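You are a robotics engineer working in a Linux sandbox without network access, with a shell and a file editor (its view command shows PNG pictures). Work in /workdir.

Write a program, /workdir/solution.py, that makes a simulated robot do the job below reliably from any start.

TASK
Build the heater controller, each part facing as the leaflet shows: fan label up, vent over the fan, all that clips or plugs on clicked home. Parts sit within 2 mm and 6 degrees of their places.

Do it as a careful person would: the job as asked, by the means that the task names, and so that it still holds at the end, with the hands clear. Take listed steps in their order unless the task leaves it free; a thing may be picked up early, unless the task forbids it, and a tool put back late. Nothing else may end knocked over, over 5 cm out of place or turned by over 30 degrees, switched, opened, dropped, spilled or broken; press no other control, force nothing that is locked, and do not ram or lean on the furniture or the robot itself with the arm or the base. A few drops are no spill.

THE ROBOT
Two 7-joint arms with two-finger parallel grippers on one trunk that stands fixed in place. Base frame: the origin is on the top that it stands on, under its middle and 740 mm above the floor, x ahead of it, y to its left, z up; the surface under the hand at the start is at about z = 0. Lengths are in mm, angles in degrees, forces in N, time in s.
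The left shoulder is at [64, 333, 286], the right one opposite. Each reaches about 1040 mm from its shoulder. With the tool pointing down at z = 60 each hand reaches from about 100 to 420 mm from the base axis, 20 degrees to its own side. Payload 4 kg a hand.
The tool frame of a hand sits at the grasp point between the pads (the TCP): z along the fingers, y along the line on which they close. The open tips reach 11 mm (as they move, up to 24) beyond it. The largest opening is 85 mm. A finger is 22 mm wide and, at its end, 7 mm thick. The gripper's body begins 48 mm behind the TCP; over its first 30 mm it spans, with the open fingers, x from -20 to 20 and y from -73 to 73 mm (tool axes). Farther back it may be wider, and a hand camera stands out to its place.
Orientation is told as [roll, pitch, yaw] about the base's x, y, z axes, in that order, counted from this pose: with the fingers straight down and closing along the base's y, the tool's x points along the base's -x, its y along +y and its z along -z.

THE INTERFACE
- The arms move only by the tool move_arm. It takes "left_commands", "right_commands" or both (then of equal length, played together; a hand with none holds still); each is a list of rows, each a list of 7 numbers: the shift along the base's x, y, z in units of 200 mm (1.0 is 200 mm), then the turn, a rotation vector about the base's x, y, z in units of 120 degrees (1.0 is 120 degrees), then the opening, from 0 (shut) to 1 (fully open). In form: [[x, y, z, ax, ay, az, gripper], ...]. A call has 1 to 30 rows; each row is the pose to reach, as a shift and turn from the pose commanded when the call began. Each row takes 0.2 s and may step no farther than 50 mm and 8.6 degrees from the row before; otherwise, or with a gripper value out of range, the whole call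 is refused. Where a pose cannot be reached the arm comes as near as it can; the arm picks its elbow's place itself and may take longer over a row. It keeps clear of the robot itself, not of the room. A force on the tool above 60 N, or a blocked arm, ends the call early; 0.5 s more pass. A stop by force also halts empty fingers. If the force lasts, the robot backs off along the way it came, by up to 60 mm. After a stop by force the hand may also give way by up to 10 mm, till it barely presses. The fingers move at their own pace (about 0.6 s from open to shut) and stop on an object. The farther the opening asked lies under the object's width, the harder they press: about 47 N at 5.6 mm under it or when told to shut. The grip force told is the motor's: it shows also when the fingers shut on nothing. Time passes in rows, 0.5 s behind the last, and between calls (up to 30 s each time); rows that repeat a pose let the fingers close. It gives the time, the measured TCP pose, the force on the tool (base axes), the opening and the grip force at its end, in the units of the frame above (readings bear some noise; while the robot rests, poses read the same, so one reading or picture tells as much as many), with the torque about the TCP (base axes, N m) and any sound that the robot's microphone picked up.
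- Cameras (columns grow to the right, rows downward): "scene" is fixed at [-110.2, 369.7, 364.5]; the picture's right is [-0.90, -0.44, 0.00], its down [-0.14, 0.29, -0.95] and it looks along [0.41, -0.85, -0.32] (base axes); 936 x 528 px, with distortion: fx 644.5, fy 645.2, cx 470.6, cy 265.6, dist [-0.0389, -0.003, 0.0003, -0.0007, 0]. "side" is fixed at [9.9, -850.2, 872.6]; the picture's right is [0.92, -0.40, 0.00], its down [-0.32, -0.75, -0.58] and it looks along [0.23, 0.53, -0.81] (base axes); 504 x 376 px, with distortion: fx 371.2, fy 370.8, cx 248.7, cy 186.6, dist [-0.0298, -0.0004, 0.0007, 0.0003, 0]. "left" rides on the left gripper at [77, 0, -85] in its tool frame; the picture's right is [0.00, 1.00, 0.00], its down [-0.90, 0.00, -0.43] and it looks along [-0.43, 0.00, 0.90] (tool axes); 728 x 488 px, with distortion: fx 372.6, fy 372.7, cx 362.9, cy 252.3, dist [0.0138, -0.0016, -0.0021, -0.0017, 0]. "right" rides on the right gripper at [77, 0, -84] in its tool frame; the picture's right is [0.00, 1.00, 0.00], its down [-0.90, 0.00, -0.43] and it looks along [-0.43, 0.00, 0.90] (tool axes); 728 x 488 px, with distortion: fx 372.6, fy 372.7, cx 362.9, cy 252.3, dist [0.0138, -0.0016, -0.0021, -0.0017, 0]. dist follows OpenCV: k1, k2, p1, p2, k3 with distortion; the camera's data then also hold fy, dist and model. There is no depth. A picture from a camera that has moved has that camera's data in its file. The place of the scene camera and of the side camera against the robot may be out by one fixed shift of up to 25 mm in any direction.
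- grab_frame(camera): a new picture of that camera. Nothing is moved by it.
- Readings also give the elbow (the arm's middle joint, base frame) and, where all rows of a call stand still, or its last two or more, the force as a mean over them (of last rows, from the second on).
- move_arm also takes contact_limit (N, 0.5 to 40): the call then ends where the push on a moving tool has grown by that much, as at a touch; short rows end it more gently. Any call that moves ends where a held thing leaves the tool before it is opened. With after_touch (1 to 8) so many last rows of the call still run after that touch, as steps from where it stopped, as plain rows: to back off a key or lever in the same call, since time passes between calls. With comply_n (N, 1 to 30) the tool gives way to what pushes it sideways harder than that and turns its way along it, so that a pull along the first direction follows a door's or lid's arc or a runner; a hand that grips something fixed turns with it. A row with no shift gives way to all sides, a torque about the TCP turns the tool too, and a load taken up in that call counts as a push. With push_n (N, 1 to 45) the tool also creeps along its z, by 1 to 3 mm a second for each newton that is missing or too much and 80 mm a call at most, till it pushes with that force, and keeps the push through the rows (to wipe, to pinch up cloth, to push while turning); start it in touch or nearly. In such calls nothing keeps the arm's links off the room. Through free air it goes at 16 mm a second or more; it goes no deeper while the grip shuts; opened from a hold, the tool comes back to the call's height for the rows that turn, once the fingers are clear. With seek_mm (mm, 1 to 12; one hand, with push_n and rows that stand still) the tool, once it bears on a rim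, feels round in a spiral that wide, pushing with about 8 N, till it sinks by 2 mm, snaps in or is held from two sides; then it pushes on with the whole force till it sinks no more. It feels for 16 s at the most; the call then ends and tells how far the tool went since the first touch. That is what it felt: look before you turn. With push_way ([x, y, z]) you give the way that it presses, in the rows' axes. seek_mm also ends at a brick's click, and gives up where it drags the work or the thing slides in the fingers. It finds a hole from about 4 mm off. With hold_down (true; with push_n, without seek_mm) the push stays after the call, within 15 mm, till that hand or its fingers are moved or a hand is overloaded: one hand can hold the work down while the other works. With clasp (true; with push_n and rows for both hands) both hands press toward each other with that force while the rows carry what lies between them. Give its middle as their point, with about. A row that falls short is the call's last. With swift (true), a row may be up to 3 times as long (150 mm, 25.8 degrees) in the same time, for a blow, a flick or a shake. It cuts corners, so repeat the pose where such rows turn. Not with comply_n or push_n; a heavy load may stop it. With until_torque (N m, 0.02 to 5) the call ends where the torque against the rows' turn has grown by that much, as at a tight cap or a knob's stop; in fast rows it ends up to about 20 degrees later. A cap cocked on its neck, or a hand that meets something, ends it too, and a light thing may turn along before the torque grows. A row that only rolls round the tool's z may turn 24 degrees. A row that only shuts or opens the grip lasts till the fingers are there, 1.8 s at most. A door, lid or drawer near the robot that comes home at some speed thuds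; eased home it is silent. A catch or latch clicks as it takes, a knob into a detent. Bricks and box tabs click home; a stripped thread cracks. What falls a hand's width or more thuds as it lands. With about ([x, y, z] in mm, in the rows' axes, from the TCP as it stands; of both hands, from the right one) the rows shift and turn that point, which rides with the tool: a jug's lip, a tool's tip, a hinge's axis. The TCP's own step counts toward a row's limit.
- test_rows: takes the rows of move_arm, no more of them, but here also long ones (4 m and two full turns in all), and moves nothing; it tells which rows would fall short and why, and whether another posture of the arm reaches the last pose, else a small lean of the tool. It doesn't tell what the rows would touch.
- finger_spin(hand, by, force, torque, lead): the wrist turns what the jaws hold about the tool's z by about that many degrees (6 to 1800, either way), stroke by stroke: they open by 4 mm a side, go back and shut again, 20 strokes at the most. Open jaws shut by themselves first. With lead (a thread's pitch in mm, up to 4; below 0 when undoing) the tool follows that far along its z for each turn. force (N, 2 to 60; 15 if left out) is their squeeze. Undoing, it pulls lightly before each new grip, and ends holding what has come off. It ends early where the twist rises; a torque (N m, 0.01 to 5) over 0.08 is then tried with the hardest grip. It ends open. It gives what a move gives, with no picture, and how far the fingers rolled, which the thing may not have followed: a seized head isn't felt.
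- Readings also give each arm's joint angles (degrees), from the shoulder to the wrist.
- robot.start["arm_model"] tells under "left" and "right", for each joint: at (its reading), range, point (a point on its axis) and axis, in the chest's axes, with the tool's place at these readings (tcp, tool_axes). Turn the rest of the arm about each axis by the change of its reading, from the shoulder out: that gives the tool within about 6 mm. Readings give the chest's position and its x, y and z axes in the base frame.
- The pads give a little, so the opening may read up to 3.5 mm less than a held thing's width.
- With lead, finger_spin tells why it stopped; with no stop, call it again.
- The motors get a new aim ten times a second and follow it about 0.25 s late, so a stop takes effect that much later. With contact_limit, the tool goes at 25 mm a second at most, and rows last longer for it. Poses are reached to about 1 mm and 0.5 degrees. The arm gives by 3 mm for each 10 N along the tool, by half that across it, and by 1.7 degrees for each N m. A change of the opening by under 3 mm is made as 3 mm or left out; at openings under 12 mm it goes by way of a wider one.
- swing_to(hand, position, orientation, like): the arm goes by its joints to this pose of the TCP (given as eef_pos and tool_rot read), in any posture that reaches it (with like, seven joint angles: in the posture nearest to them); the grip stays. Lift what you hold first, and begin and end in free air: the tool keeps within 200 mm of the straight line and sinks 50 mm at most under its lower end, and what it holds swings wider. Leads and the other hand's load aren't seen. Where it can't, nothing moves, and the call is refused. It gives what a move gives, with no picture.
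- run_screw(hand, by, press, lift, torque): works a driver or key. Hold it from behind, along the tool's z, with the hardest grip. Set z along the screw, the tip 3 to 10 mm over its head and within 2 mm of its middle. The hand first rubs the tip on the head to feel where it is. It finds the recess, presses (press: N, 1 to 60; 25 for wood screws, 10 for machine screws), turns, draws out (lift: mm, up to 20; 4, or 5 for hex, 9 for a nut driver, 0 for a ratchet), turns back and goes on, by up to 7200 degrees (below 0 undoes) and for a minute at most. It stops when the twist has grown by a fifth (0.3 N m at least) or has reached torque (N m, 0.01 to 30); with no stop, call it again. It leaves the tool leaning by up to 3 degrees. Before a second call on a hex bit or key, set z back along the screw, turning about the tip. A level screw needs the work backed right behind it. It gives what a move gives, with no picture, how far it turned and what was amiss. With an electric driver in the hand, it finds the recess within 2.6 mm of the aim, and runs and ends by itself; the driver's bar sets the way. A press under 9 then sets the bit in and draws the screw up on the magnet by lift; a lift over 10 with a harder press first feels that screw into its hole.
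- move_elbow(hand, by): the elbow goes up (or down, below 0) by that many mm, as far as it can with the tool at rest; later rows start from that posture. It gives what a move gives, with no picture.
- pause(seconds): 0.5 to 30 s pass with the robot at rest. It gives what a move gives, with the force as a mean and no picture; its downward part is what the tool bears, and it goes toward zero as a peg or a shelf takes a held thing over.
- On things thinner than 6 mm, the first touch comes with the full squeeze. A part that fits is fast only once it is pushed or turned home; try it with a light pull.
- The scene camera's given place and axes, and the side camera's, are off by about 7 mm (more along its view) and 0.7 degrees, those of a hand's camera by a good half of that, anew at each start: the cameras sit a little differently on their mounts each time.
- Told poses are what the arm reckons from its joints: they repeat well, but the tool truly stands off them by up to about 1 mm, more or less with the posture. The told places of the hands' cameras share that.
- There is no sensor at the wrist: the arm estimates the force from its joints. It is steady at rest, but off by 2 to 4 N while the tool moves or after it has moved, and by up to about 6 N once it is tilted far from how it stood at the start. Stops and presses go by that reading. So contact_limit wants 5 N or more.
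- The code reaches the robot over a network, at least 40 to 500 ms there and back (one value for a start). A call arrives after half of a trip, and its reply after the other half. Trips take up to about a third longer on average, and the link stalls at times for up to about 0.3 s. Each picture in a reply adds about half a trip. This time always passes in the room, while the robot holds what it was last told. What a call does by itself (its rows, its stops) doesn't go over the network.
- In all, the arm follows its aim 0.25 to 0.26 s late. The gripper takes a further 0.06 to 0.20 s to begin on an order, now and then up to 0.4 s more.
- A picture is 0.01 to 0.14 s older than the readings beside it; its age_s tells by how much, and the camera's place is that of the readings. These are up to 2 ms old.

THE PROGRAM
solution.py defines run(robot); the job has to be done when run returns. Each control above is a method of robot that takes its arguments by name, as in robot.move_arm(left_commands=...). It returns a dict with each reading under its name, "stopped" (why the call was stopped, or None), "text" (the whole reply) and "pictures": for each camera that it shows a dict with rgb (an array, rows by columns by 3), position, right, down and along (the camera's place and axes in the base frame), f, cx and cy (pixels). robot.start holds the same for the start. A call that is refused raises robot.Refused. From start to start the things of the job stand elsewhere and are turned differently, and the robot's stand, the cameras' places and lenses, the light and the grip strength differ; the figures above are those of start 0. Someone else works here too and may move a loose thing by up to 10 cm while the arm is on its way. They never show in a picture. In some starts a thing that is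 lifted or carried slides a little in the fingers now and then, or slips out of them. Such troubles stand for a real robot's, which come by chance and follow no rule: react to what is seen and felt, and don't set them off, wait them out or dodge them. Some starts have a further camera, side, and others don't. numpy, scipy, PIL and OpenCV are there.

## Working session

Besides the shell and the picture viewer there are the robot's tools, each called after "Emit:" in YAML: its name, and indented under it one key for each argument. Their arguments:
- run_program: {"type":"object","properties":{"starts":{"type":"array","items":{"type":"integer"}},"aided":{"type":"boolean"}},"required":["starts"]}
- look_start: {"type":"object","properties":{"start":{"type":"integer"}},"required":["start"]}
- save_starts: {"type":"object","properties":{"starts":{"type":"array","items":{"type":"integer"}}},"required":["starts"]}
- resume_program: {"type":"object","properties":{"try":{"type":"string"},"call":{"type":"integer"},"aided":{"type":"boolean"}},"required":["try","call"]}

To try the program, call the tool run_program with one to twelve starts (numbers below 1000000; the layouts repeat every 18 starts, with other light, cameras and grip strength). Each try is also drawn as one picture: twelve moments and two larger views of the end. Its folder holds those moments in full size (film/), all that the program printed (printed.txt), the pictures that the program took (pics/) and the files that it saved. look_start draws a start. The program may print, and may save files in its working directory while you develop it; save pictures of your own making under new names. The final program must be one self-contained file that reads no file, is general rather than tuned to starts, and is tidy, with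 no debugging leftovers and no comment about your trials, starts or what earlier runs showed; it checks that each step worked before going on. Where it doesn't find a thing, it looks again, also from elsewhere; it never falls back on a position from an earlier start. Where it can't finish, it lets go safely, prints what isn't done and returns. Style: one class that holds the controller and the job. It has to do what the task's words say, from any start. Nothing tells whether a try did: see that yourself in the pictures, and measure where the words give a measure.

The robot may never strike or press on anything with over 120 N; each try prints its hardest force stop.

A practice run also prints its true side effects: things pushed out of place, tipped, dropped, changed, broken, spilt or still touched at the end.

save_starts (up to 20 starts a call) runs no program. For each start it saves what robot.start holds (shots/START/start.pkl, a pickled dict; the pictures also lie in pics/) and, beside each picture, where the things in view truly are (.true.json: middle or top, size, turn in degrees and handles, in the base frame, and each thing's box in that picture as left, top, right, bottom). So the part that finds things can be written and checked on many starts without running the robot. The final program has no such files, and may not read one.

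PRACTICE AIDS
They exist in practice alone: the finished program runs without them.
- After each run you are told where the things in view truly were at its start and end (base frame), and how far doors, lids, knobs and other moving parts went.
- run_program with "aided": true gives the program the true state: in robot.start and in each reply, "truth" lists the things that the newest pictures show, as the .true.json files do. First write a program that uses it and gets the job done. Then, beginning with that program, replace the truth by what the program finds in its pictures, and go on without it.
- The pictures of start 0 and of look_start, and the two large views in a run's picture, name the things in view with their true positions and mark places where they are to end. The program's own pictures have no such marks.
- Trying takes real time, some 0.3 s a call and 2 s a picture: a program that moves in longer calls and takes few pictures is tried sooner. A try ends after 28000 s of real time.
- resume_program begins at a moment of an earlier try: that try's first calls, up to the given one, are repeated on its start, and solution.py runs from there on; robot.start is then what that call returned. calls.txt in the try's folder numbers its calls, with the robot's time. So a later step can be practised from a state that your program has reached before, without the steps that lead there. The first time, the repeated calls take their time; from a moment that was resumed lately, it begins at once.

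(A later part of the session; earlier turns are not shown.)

View /tmp/a.png

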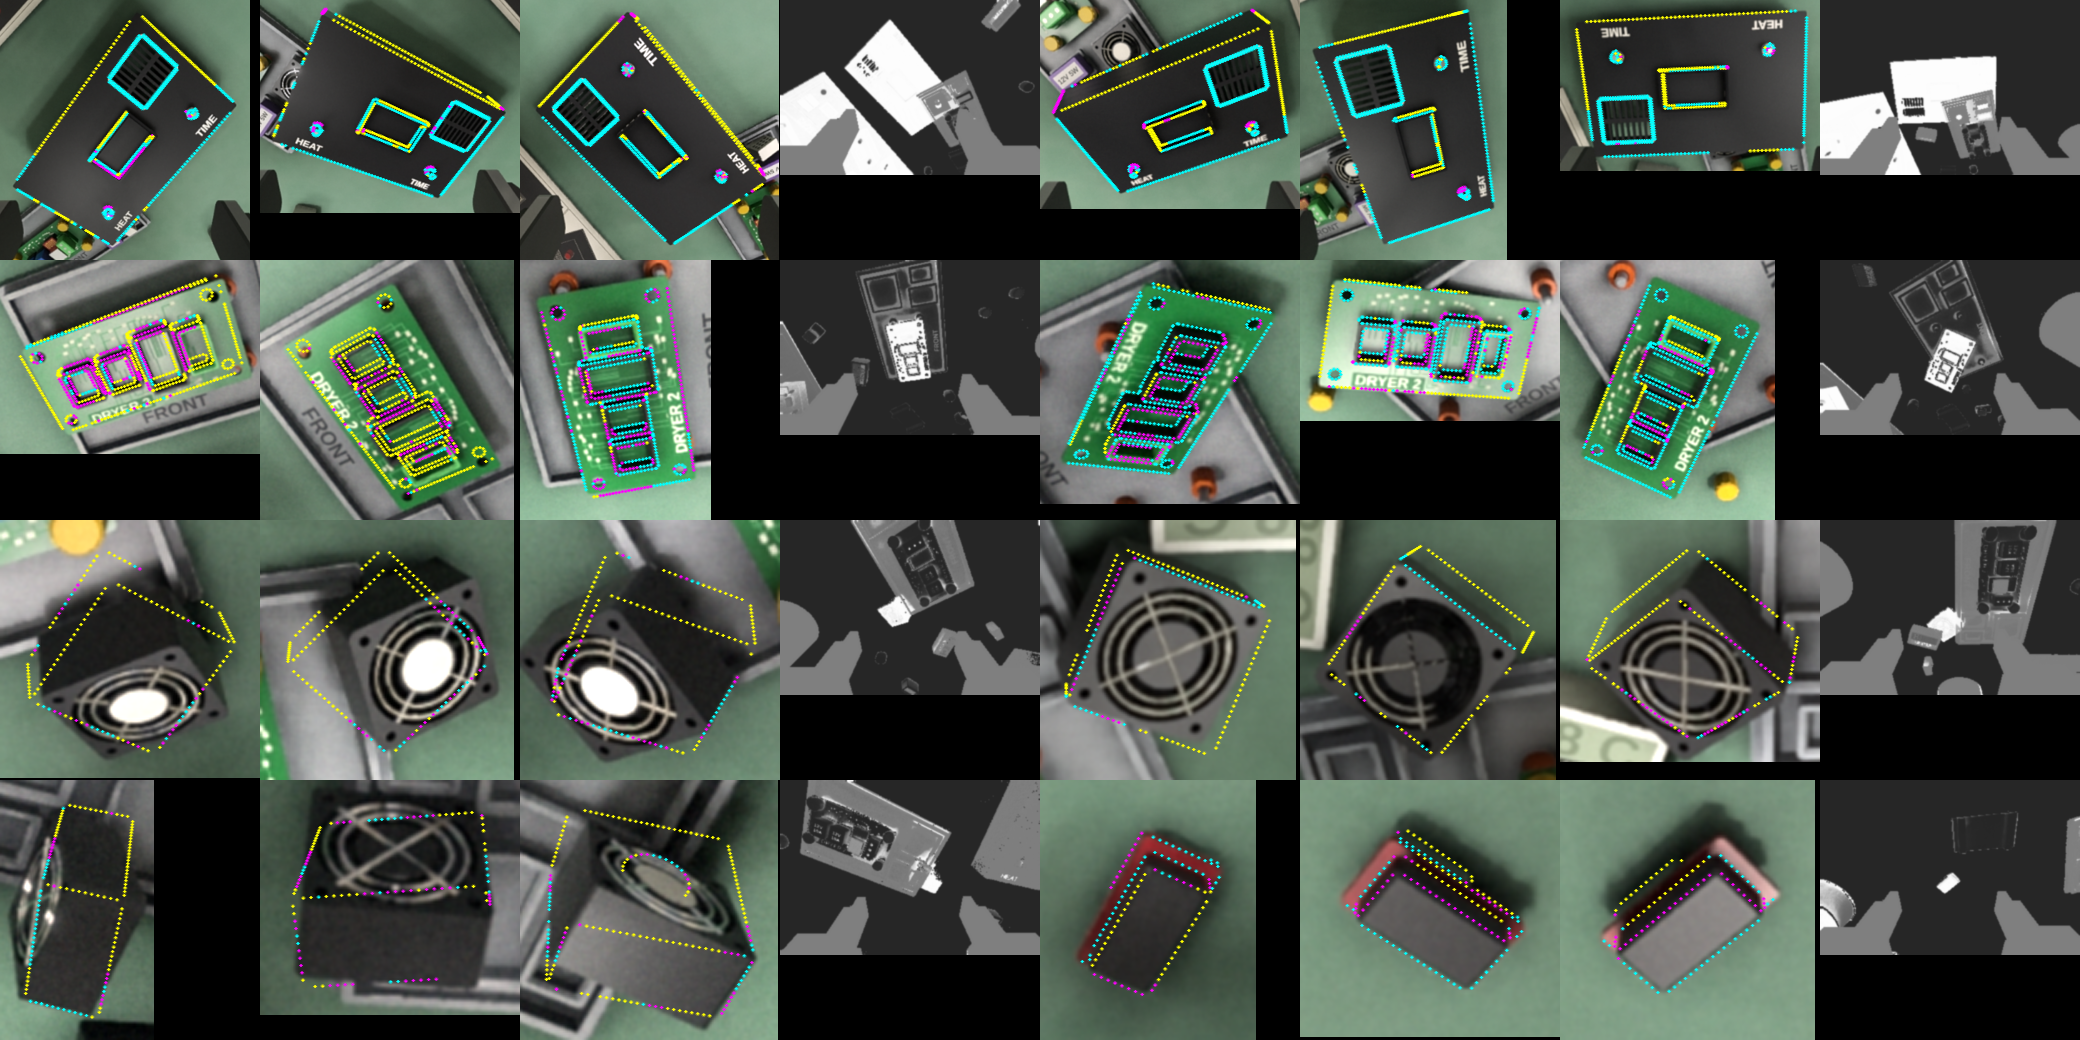

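```bash
cd /workdir && ls && ls dev && wc -l dev/p_*.py
```

```text
dev
dev_012
dev_015
dev_017
dev_018
pics
runs
shots
solution.py
start0
ba.py
build.py
ctx.py
dry.py
e1.py
e10.py
e11.py
e12.py
e13.py
e2.py
e3.py
e4.py
e5.py
e6.py
e7.py
e8.py
e9.py
ed.py
fit1.py
fit2.py
geo.py
gm.py
hand.py
mont.py
off.py
p_find.py
p_hand.py
p_head.py
p_job.py
p_parts.py
p_vision.py
shapefit.py
sum.py
t.py
tail.py
vv.py
x1.py
x2.py
x3.py
x4.py
xlib.py
  361 dev/p_find.py
  319 dev/p_hand.py
   56 dev/p_head.py
  776 dev/p_job.py
   89 dev/p_parts.py
  286 dev/p_vision.py
 1887 total
```

```bash
cd /workdir && cat dev/p_head.py dev/p_parts.py
```

```text
from contextlib import suppress
from functools import lru_cache
from itertools import islice, product
from types import SimpleNamespace

import cv2
import numpy as np
from scipy.spatial.distance import cdist
from scipy.spatial.transform import Rotation

# Materials: the colour of a face that looks up and of one that does not, with the bench balanced.
MATERIALS = {
    'bench': ((120, 150, 125), (120, 150, 125)),
    'unknown': ((0, 0, 0), (0, 0, 0)),
    'grey': ((160, 161, 160), (56, 57, 57)),
    'black': ((55, 55, 55), (24, 28, 24)),
    'hole': ((35, 25, 20), (25, 20, 16)),
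    'finger': ((130, 130, 120), (130, 130, 120)),
    'white': ((235, 232, 220), (86, 90, 76)),
    'metal': ((205, 202, 195), (92, 88, 78)),
    'orange': ((222, 124, 62), (80, 40, 14)),
    'yellow': ((231, 200, 62), (80, 70, 19)),
    'red': ((209, 67, 58), (68, 26, 20)),
    'blue': ((76, 120, 193), (31, 50, 72)),
    'purple': ((140, 105, 178), (38, 29, 54)),
    'lime': ((125, 222, 128), (38, 88, 43)),
    'laminate': ((60, 146, 79), (20, 55, 28)),
    'lcd': ((145, 154, 128), (145, 154, 128)),
    'copper': ((217, 143, 77), (217, 143, 77)),
}
MATERIAL = {name: k for k, name in enumerate(MATERIALS)}
UNKNOWN = MATERIAL['unknown']
COLOURS = np.array([top for top, _ in MATERIALS.values()], float)
FEATURES = np.array([[0.2, 0.7, 0.3], [0.2, -0.7, 0.3], [0.2, 0.0, -0.6]], np.float32)
PALETTE = np.array([c for top, side in MATERIALS.values() for c in (side, top)], float)
SHADES = PALETTE @ FEATURES
CUBE = np.array([[x, y, z] for x in (-1, 1) for y in (-1, 1) for z in (-1, 1)])
RING = np.array([[np.cos(a), np.sin(a), z] for a in np.arange(16) * np.pi / 8 for z in (-1, 1)])
LATTICE = np.stack(np.meshgrid(*[[-0.4, -0.13, 0.13, 0.4]] * 3), -1).reshape(-1, 3)
MOUNT_SPREAD = np.array([8, 8, 8, 2, 2, 2])
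ON_BENCH = np.eye(6)[[0, 1, 5]]


def box(material, width, depth, z0, z1, x=0.0, y=0.0):
    return [[x, y, (z0 + z1) / 2, width / 2, depth / 2, (z1 - z0) / 2, 0, MATERIAL[material]]]


def rod(material, diameter, z0, z1, x=0.0, y=0.0):
    return [[x, y, (z0 + z1) / 2, diameter / 2, diameter / 2, (z1 - z0) / 2, 1, MATERIAL[material]]]


def fence(material, width, depth, wall, z0, z1, x=0.0, y=0.0):
    return [solid for s in (1, -1) for solid in
            box(material, width, wall, z0, z1, x, y + s * (depth - wall) / 2)
            + box(material, wall, depth, z0, z1, x + s * (width - wall) / 2, y)]



def kind(solids, host, seats, turns, grips, tip, entry, floor=0.0, centre=(0, 0), snaps=True):
    """A part. Its seats are told in its host's frame; turns is how many turns about its z look alike.
    grips maps the directions in which the fingers may close to its width; they meet it at centre,
    their tips at height tip and above floor. entry is how far above a seat it first touches."""
    return SimpleNamespace(solids=np.array(solids, float), host=host, seats=seats, count=len(seats) or 1, turns=turns,
                           grips=grips, point=np.array([*centre, tip], float), entry=entry, floor=floor, snaps=snaps)


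def all_round(width):
    return dict.fromkeys(range(0, 360, 15), width)


def two_ways(along_x, along_y):
    return {0: along_x, 90: along_y, 180: along_x, 270: along_y}


def one_way(along_y):
    return {90: along_y, 270: along_y}


ROUND = 360
PINS = [(x, y) for x in (-73, 17) for y in (21, -21)]
HOLES = [(x + 28, y) for x, y in PINS]
SHAFTS = [(-62, -30), (62, -30)]
# The parts in the leaflet's order. The base's x points to the fan, its y away from the front.
KINDS = {
    'base': kind(
        box('grey', 187, 119, 0, 5) + fence('grey', 180.3, 112.1, 3.2, 5, 12)
        + fence('grey', 47, 47, 3.2, 5, 11.3, 59, 26) + fence('grey', 26.9, 40.9, 3.2, 5, 11.3, 47, -30)
        + fence('grey', 20, 30.7, 3.2, 5, 11.3, 75, -30)
        + [solid for x, y in PINS for solid in rod('grey', 4.9, 5, 24, x, y)],
        None, [], 1, {}, tip=0, entry=0),
    'spacer': kind(
        rod('orange', 12, 0, 10) + rod('hole', 5.3, -0.05, 10.05),
        'base', [(x, y, 5) for x, y in PINS], ROUND, all_round(12), tip=3.5, entry=18.5, snaps=False),
    'board': kind(
        box('laminate', 104, 56, 0, 2)
        + fence('black', 17.2, 21.1, 2.4, 2, 8.7, -29) + fence('black', 17.2, 21.1, 2.4, 2, 8.7, -9)
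        + fence('black', 19.3, 33.1, 2.4, 2, 8.7, 12) + fence('lime', 14.2, 25.2, 2.4, 2, 8.7, 30.6)
        + [solid for x, y in HOLES for solid in rod('hole', 5.7, -0.05, 2.05, x, y)],
        'base', [(-28, 0, 15)], 1, one_way(33.1), tip=3.5, entry=8.5, floor=2, centre=(11, 0), snaps=False),
    'clip': kind(
        rod('yellow', 13, 0, 11.5) + rod('hole', 5, -0.05, 0),
        'base', [(x, y, 17) for x, y in PINS], ROUND, all_round(13), tip=4, entry=6.5),
    'relay': kind(
        box('black', 12, 16, 0, 7) + box('blue', 16, 19, 7, 22),
        'board', [(-29, 0, 2), (-9, 0, 2)], 2, two_ways(16, 19), tip=13, entry=7, floor=11.6),
    'radio': kind(
        box('black', 14, 28, 0, 7.5) + box('red', 18, 34, 7.5, 9.1) + box('metal', 16, 18, 9.1, 17, 0, -5)
        + box('copper', 14, 9, 9.1, 9.2, 0, 11),
        'board', [(12, 0, 2)], 1, one_way(18), tip=10.5, entry=7, floor=9.1, centre=(0, -5)),
    'plug': kind(
        box('black', 9, 20, 0, 7) + box('lime', 12, 22, 7, 20),
        'board', [(30.6, 0, 2)], 2, two_ways(12, 22), tip=13, entry=7, floor=11.6),
    'fan': kind(
        box('black', 40, 40, 0, 20) + rod('white', 15.6, 20, 20.1),
        'base', [(59, 26, 5)], 4, two_ways(40, 40), tip=9.5, entry=7, floor=7, snaps=False),
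    'sensor': kind(
        box('white', 13, 24, 0, 24)
        + [box('hole', 13.1, 3.2, z, z + 2, 0, y)[0] for y in (-7.5, -2.5, 2.5, 7.5) for z in (10, 14, 18)],
        'base', [(75, -30, 5)], 2, two_ways(13, 24), tip=11, entry=7, floor=7, snaps=False),
    'power': kind(
        box('purple', 20, 34, 0, 21) + box('white', 13, 28, 21, 21.1),
        'base', [(47, -30, 5)], 2, two_ways(20, 34), tip=10, entry=7, floor=7, snaps=False),
    'hood': kind(
        box('black', 187, 119, 0, 42) + fence('black', 56.4, 34.5, 3, 42, 50)
        + fence('white', 46.3, 42.3, 1.7, 42, 42.1, 61, 26)
        + [solid for x, y in SHAFTS for solid in rod('metal', 10, 42, 44, x, y) + rod('metal', 5.7, 44, 52, x, y)],
        'base', [(0, 0, 5)], 1, two_ways(56.4, 34.5), tip=43.5, entry=7, floor=42),
    'display': kind(
        box('white', 50, 28, 0, 19) + box('lcd', 44, 22, 19, 19.1) + box('black', 44, 8, 19, 19.12, 0, -7),
        'hood', [(0, 0, 42)], 1, two_ways(50, 28), tip=10.5, entry=8, floor=8),
    'knob': kind(
        rod('red', 20, 0, 14) + rod('hole', 6, -0.05, 0),
        'hood', [(x, y, 44) for x, y in SHAFTS], ROUND, all_round(20), tip=4, entry=8),
}
# The board is handed over on a rest, and the relays and the plug on their sides.
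BOARD_REST = np.array(box('blue', 80, 44, -13, -10) + box('blue', 8, 44, -10, 0, 30) + box('blue', 8, 44, -10, 0, -30))
LYING = ('relay', 'plug')
# Wide parts stay face up wherever they land.
WIDE = ('base', 'board', 'hood')


def part(name, T, seat=None, doubtful=False, **notes):
    """A part that stands at T. A doubtful one may be something else, or lie another way up."""
    return SimpleNamespace(name=name, kind=KINDS[name], T=T, seat=seat, doubtful=doubtful, inspected=False,
                           checked=False, **notes)
```

```bash
cd /workdir && cat dev/p_vision.py
```

```text
# ---------------------------------------------------------------- geometry

def pose(R=None, t=(0, 0, 0)):
    T = np.eye(4)
    if R is not None:
        T[:3, :3] = R
    T[:3, 3] = t
    return T


def turn(axis, degrees):
    vector = np.eye(3)['xyz'.index(axis)] if isinstance(axis, str) else np.asarray(axis, float)
    return pose(cv2.Rodrigues(vector * np.radians(degrees))[0])


def shift(x=0.0, y=0.0, z=0.0):
    return pose(t=(x, y, z))


def inverse(T):
    return pose(T[:3, :3].T, -T[:3, :3].T @ T[:3, 3])


def apply(T, points):
    return np.asarray(points, float) @ T[:3, :3].T + T[:3, 3]


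def rotation_vector(R):
    return Rotation.from_matrix(R[:3, :3]).as_rotvec(degrees=True)


def twist(x):
    """A small motion: a shift in mm and a rotation vector in degrees."""
    return pose(cv2.Rodrigues(np.radians(np.asarray(x[3:], float)))[0], x[:3])


def nudged(T, x):
    """A pose moved by a small motion about its own origin, in the base's axes."""
    return shift(*T[:3, 3]) @ twist(x) @ pose(T[:3, :3])


def apart(A, B):
    """Distance and angle between two poses."""
    return (np.linalg.norm(A[:3, 3] - B[:3, 3]),
            np.linalg.norm(rotation_vector(A[:3, :3].T @ B[:3, :3])))


def heading(v):
    return np.degrees(np.arctan2(v[1], v[0]))


def wrap(degrees):
    return (degrees + 180.0) % 360.0 - 180.0


# ---------------------------------------------------------------- pictures

def told_camera(picture):
    return pose(np.array([picture['right'], picture['down'], picture['along']]).T, picture['position'])


def make_view(picture, camera, white=None):
    """A pinhole picture, balanced so that the bench has its nominal colour."""
    K = np.array([[picture['f'], 0, picture['cx']], [0, picture['fy'], picture['cy']], [0, 0, 1]])
    rgb = np.asarray(picture['rgb'])
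    maps = cv2.initUndistortRectifyMap(K, np.asarray(picture['dist'], float), None, K,
                                       rgb.shape[1::-1], cv2.CV_32FC1)
    rgb = cv2.remap(rgb, *maps, cv2.INTER_CUBIC, borderMode=cv2.BORDER_REPLICATE).astype(np.float32)
    r, g, b = rgb[::4, ::4].reshape(-1, 3).T
    bench = (g > 1.1 * r) & (g < 1.6 * r) & (g > 1.04 * b) & (g < 1.45 * b) & (g > 60)
    if white is None or bench.mean() > 0.08:
        seen = np.median([r[bench], g[bench], b[bench]], axis=1) if bench.any() else COLOURS[0]
        white = (COLOURS[0] / seen).astype(np.float32)
    rgb = cv2.GaussianBlur(rgb * white, (0, 0), 0.6)
    tint = rgb[..., ::2] - rgb[..., 1:2] * np.float32(COLOURS[0, ::2] / COLOURS[0, 1])
    bench = (np.linalg.norm(tint, axis=2) < 0.1 * rgb[..., 1] + 1.5) & (rgb[..., 1] > 22)
    return SimpleNamespace(K=K, T=camera, rgb=rgb, white=white, feature=rgb @ FEATURES, bench=bench,
                           size=np.array(rgb.shape[1::-1]), blind=[])


def project(view, points):
    c = apply(inverse(view.T), points)
    return c[..., :2] / np.maximum(c[..., 2:], 1e-3) * view.K[[0, 1], [0, 1]] + view.K[:2, 2]


def rays(view, pixels):
    n = (np.asarray(pixels, float) - view.K[:2, 2]) / view.K[[0, 1], [0, 1]]
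    return np.concatenate([n, np.ones(n.shape[:-1] + (1,))], -1) @ view.T[:3, :3].T


def on_level(view, pixels, z):
    d = rays(view, pixels)
    return view.T[:3, 3] + d * (z - view.T[2, 3]) / np.minimum(d[..., 2:], -1e-3)


def in_picture(view, pixels, border=2):
    return ((pixels >= border) & (pixels <= view.size - 1 - border)).all(-1)


def sample(image, pixels):
    """Bilinear values of a picture at any array of pixel positions."""
    flat = np.asarray(pixels, np.float32).reshape(-1, 2)
    rows = np.resize(flat, (len(flat) // 1024 + 1, 1024, 2))
    values = cv2.remap(image, rows, None, cv2.INTER_LINEAR, borderMode=cv2.BORDER_REPLICATE)
    return values.reshape((-1,) + image.shape[2:])[:len(flat)].reshape(pixels.shape[:-1] + image.shape[2:])


def cast(solids, T, origin, directions):
    """Where rays first meet a model: depth, material, and the height of the surface normal."""
    o = apply(inverse(T), origin)
    d = (directions @ T[:3, :3]).astype(np.float32)
    d[np.abs(d) < 1e-7] = 1e-7
    centre, half = (solids[:, :3] - o).astype(np.float32), solids[:, 3:6].astype(np.float32)
    middle = [centre[:, k, None] / d[:, k] for k in range(3)]
    spread = [half[:, k, None] / np.abs(d[:, k]) for k in range(3)]
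    round_ = solids[:, 6] > 0
    if round_.any():
        c, a = centre[round_], (d[:, :2] ** 2).sum(1)
        miss = (c[:, :1] * d[:, 1] - c[:, 1:2] * d[:, 0]) ** 2 / a
        depth = (half[round_, :1] ** 2 - miss) / a
        middle[0][round_] = middle[1][round_] = c[:, :2] @ d[:, :2].T / a
        spread[0][round_] = spread[1][round_] = np.sign(depth) * np.sqrt(np.abs(depth))
    enter = np.array([m - s for m, s in zip(middle, spread)])
    near = enter.max(0)
    far = np.minimum(np.minimum(middle[0] + spread[0], middle[1] + spread[1]), middle[2] + spread[2])
    near[(near > far) | (near <= 0)] = np.inf
    first, ray = near.argmin(0), np.arange(len(d))
    depth = near[first, ray]
    axis = enter[:, first, ray].argmax(0)
    normal = -np.eye(3)[axis] * np.sign(d)
    curved = round_[first] & (axis < 2) & np.isfinite(depth)
    normal[curved, :2] = ((d[curved, :2] * depth[curved, None] - centre[first[curved], :2])
                          / half[first[curved], :1])
    return depth, solids[first, 7].astype(int), normal @ T[2, :3]


def render(view, scene, pixels):
    """For each pixel: depth, material (0 is the bench), whether it faces up, and the thing's index."""
    d = rays(view, pixels)
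    depth = np.full(len(d), np.inf)
    material, up, owner = np.zeros(len(d), int), np.ones(len(d), bool), np.full(len(d), -1)
    for index, (solids, T) in enumerate(list(scene) + view.blind):
        outline = apply(T, corners(solids))
        near = np.arange(len(d))
        if apply(inverse(view.T), outline)[:, 2].min() > 1:
            outline = project(view, outline)
            near = np.flatnonzero(((pixels >= outline.min(0)) & (pixels <= outline.max(0))).all(1))
        if len(near):
            t, m, nz = cast(solids, T, view.T[:3, 3], d[near])
            won = t < depth[near]
            k = near[won]
            depth[k], material[k], up[k], owner[k] = t[won], m[won], nz[won] > 0.6, index
    return depth, material, up, owner


def bounds(solids):
    return (solids[:, :3] - solids[:, 3:6]).min(0), (solids[:, :3] + solids[:, 3:6]).max(0)


def corners(solids):
    low, high = bounds(solids)
    return np.where(CUBE > 0, high, low)


def edge_points(solids, eye, spacing):
    """Points on a model's edges and outlines as seen from eye: solid, unit position, tangent."""
    index, unit, tangent = [], [], []

    def line(k, at, axis):
        n = int(min(2 * solids[k, 3 + axis] / spacing, 50))
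        points = np.tile(np.asarray(at, float), (n, 1))
        points[:, axis] = (2 * np.arange(n) + 1.0) / max(n, 1) - 1
        index.append(np.full(n, k))
        unit.append(points * np.where(np.arange(3) == axis, 0.92, 1))
        tangent.append(np.tile(np.eye(3)[axis], (n, 1)))

    for k, s in enumerate(solids):
        levels = (1, -1) if s[5] > 0.2 else (1,)
        if s[6]:
            a = np.linspace(0, 2 * np.pi, max(10, int(2 * np.pi * s[3] / spacing)), endpoint=False)
            for z in levels:
                index.append(np.full(len(a), k))
                unit.append(np.c_[np.cos(a), np.sin(a), np.full(len(a), z)])
                tangent.append(np.c_[-np.sin(a), np.cos(a), 0 * a])
            v = eye[:2] - s[:2]
            if np.linalg.norm(v) > s[3]:
                for side in (1, -1):
                    a = np.arctan2(v[1], v[0]) + side * np.arccos(s[3] / np.linalg.norm(v))
                    line(k, (np.cos(a), np.sin(a), 0), 2)
        else:
            for side in (1, -1):
                for z in levels:
                    line(k, (0, side, z), 0)
                    line(k, (side, 0, z), 1)
                line(k, (side, 1, 0), 2)
                line(k, (side, -1, 0), 2)
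    return np.concatenate(index), np.concatenate(unit), np.concatenate(tangent)


def predict_edges(view, solids, T, others=(), shades=SHADES):
    """The visible edge points of a model, each with the colour step expected across it."""
    eye = apply(inverse(T), view.T[:3, 3])
    spacing = max(1.0, 3.0 * np.linalg.norm(eye) / view.K[0, 0])
    index, unit, tangent = edge_points(solids, eye, spacing)
    points = solids[index, :3] + unit * solids[index, 3:6]
    at = project(view, apply(T, points))
    along = project(view, apply(T, points + 0.1 * tangent)) - at
    along /= np.linalg.norm(along, axis=1, keepdims=True) + 1e-9
    normal = along[:, ::-1] * [1, -1]
    scene = [(solids, T)] + list(others)
    distance = apply(inverse(view.T) @ T, points)[:, 2]
    keep = np.flatnonzero(in_picture(view, at, 4) & (distance > 10))
    keep = keep[render(view, scene, at[keep])[0] > distance[keep] - 0.4]
    probes = at[keep] + np.array([-1.1, -0.1, 0.1, 1.1])[:, None, None] * normal[keep]
    _, material, up, _ = (a.reshape(4, -1) for a in render(view, scene, probes.reshape(-1, 2)))
    shade = 2 * material + up
    step = shades[shade[2]] - shades[shade[1]]
    contrast = np.linalg.norm(step, axis=1)
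    good = ((shade[0] == shade[1]) & (shade[2] == shade[3]) & (contrast > 6)
            & (material != UNKNOWN).all(0))
    keep = keep[good]
    return SimpleNamespace(view=view, points=points[keep], normal=normal[keep], contrast=contrast[good],
                           step=step[good] / contrast[good, None], index=index[keep], unit=unit[keep])


def match_edges(edges, T, reach):
    """Look along each edge point's normal for its colour step; store where it is and how sure."""
    view, normal = edges.view, edges.normal
    at = project(view, apply(T, edges.points))
    offsets = np.arange(-reach - 1.0, reach + 1.01, 0.5)
    line = at[:, None] + offsets[:, None] * normal[:, None]
    sideways = (normal[:, ::-1] * [1, -1])[:, None]
    profile = sum(sample(view.feature, line + k * sideways) for k in (-1, 0, 1)) / 3
    profile = np.einsum('nsc,nc->ns', profile, edges.step)
    slope, offsets = profile[:, 3:] - profile[:, :-3], offsets[:-3] + 0.75
    inner = slope[:, 1:-1]
    peak = (inner >= slope[:, :-2]) & (inner >= slope[:, 2:])
    best = (peak * inner * np.exp(-(offsets[1:-1] / reach) ** 2)).argmax(1) + 1
    row = np.arange(len(best))
    a, b, c = slope[row, best - 1], slope[row, best], slope[row, best + 1]
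    fraction = np.clip(0.5 * (a - c) / np.minimum(a - 2 * b + c, -1e-6), -0.5, 0.5)
    edges.found = (at * normal).sum(1) + offsets[best] + 0.5 * fraction
    edges.weight = peak[row, best - 1] * np.clip((b - 2.0) / np.minimum(0.3 * edges.contrast + 2, 14), 0, 1)


def edge_error(edges, T):
    return (project(edges.view, apply(T, edges.points)) * edges.normal).sum(1) - edges.found


def seen_shades(view, solids, T, others):
    """The colours that a model's faces and their background have in a picture, shadows and all."""
    pixels, _ = patch(view, solids, T, 2000)
    _, material, up, _ = render(view, [(solids, T)] + list(others), pixels)
    shades, shade = SHADES.copy(), 2 * material + up
    for k in np.flatnonzero(np.bincount(shade) > 11):
        shades[k] = np.median(view.feature[pixels[shade == k, 1], pixels[shade == k, 0]], axis=0)
    return shades


def refine(views, solids, T, others, reaches, free=ON_BENCH, shaded=False):
    """Fit a model's pose to its edges. Gives the pose and the share of its edges that were found."""
    for reach in reaches:
        sets = [predict_edges(view, solids, T, others, seen_shades(view, solids, T, others) if shaded else SHADES)
                for view in views]
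        sets = [edges for edges in sets if len(edges.points) >= 8]
        if not sets:
            return T, 0.0
        for edges in sets:
            match_edges(edges, T, reach)
        weight = np.concatenate([edges.weight for edges in sets])
        x, error = robust_solve(
            lambda x, sets=sets, T=T: np.concatenate([edge_error(edges, nudged(T, x @ free)) for edges in sets]),
            len(free), weight, np.geomspace(0.6 * reach, 0.25 * reach, 4))
        T = nudged(T, x @ free)
    return T, float(np.mean(weight * np.exp(-0.5 * (error / 0.9) ** 2)))


def robust_solve(errors, count, weight, scales, stiffness=0.02):
    """Reweighted least squares on a linearised problem; gives the solution and its errors."""
    start = errors(np.zeros(count))
    J = np.array([errors(0.1 * e) - start for e in np.eye(count)]).T / 0.1
    x = np.zeros(count)
    for scale in np.repeat(scales, 2):
        w = weight / (1 + ((start + J @ x) / scale) ** 2) ** 2
        x = -np.linalg.solve(J.T @ (J * w[:, None]) + np.eye(count) * stiffness, J.T @ (w * start))
    return x, start + J @ x
```

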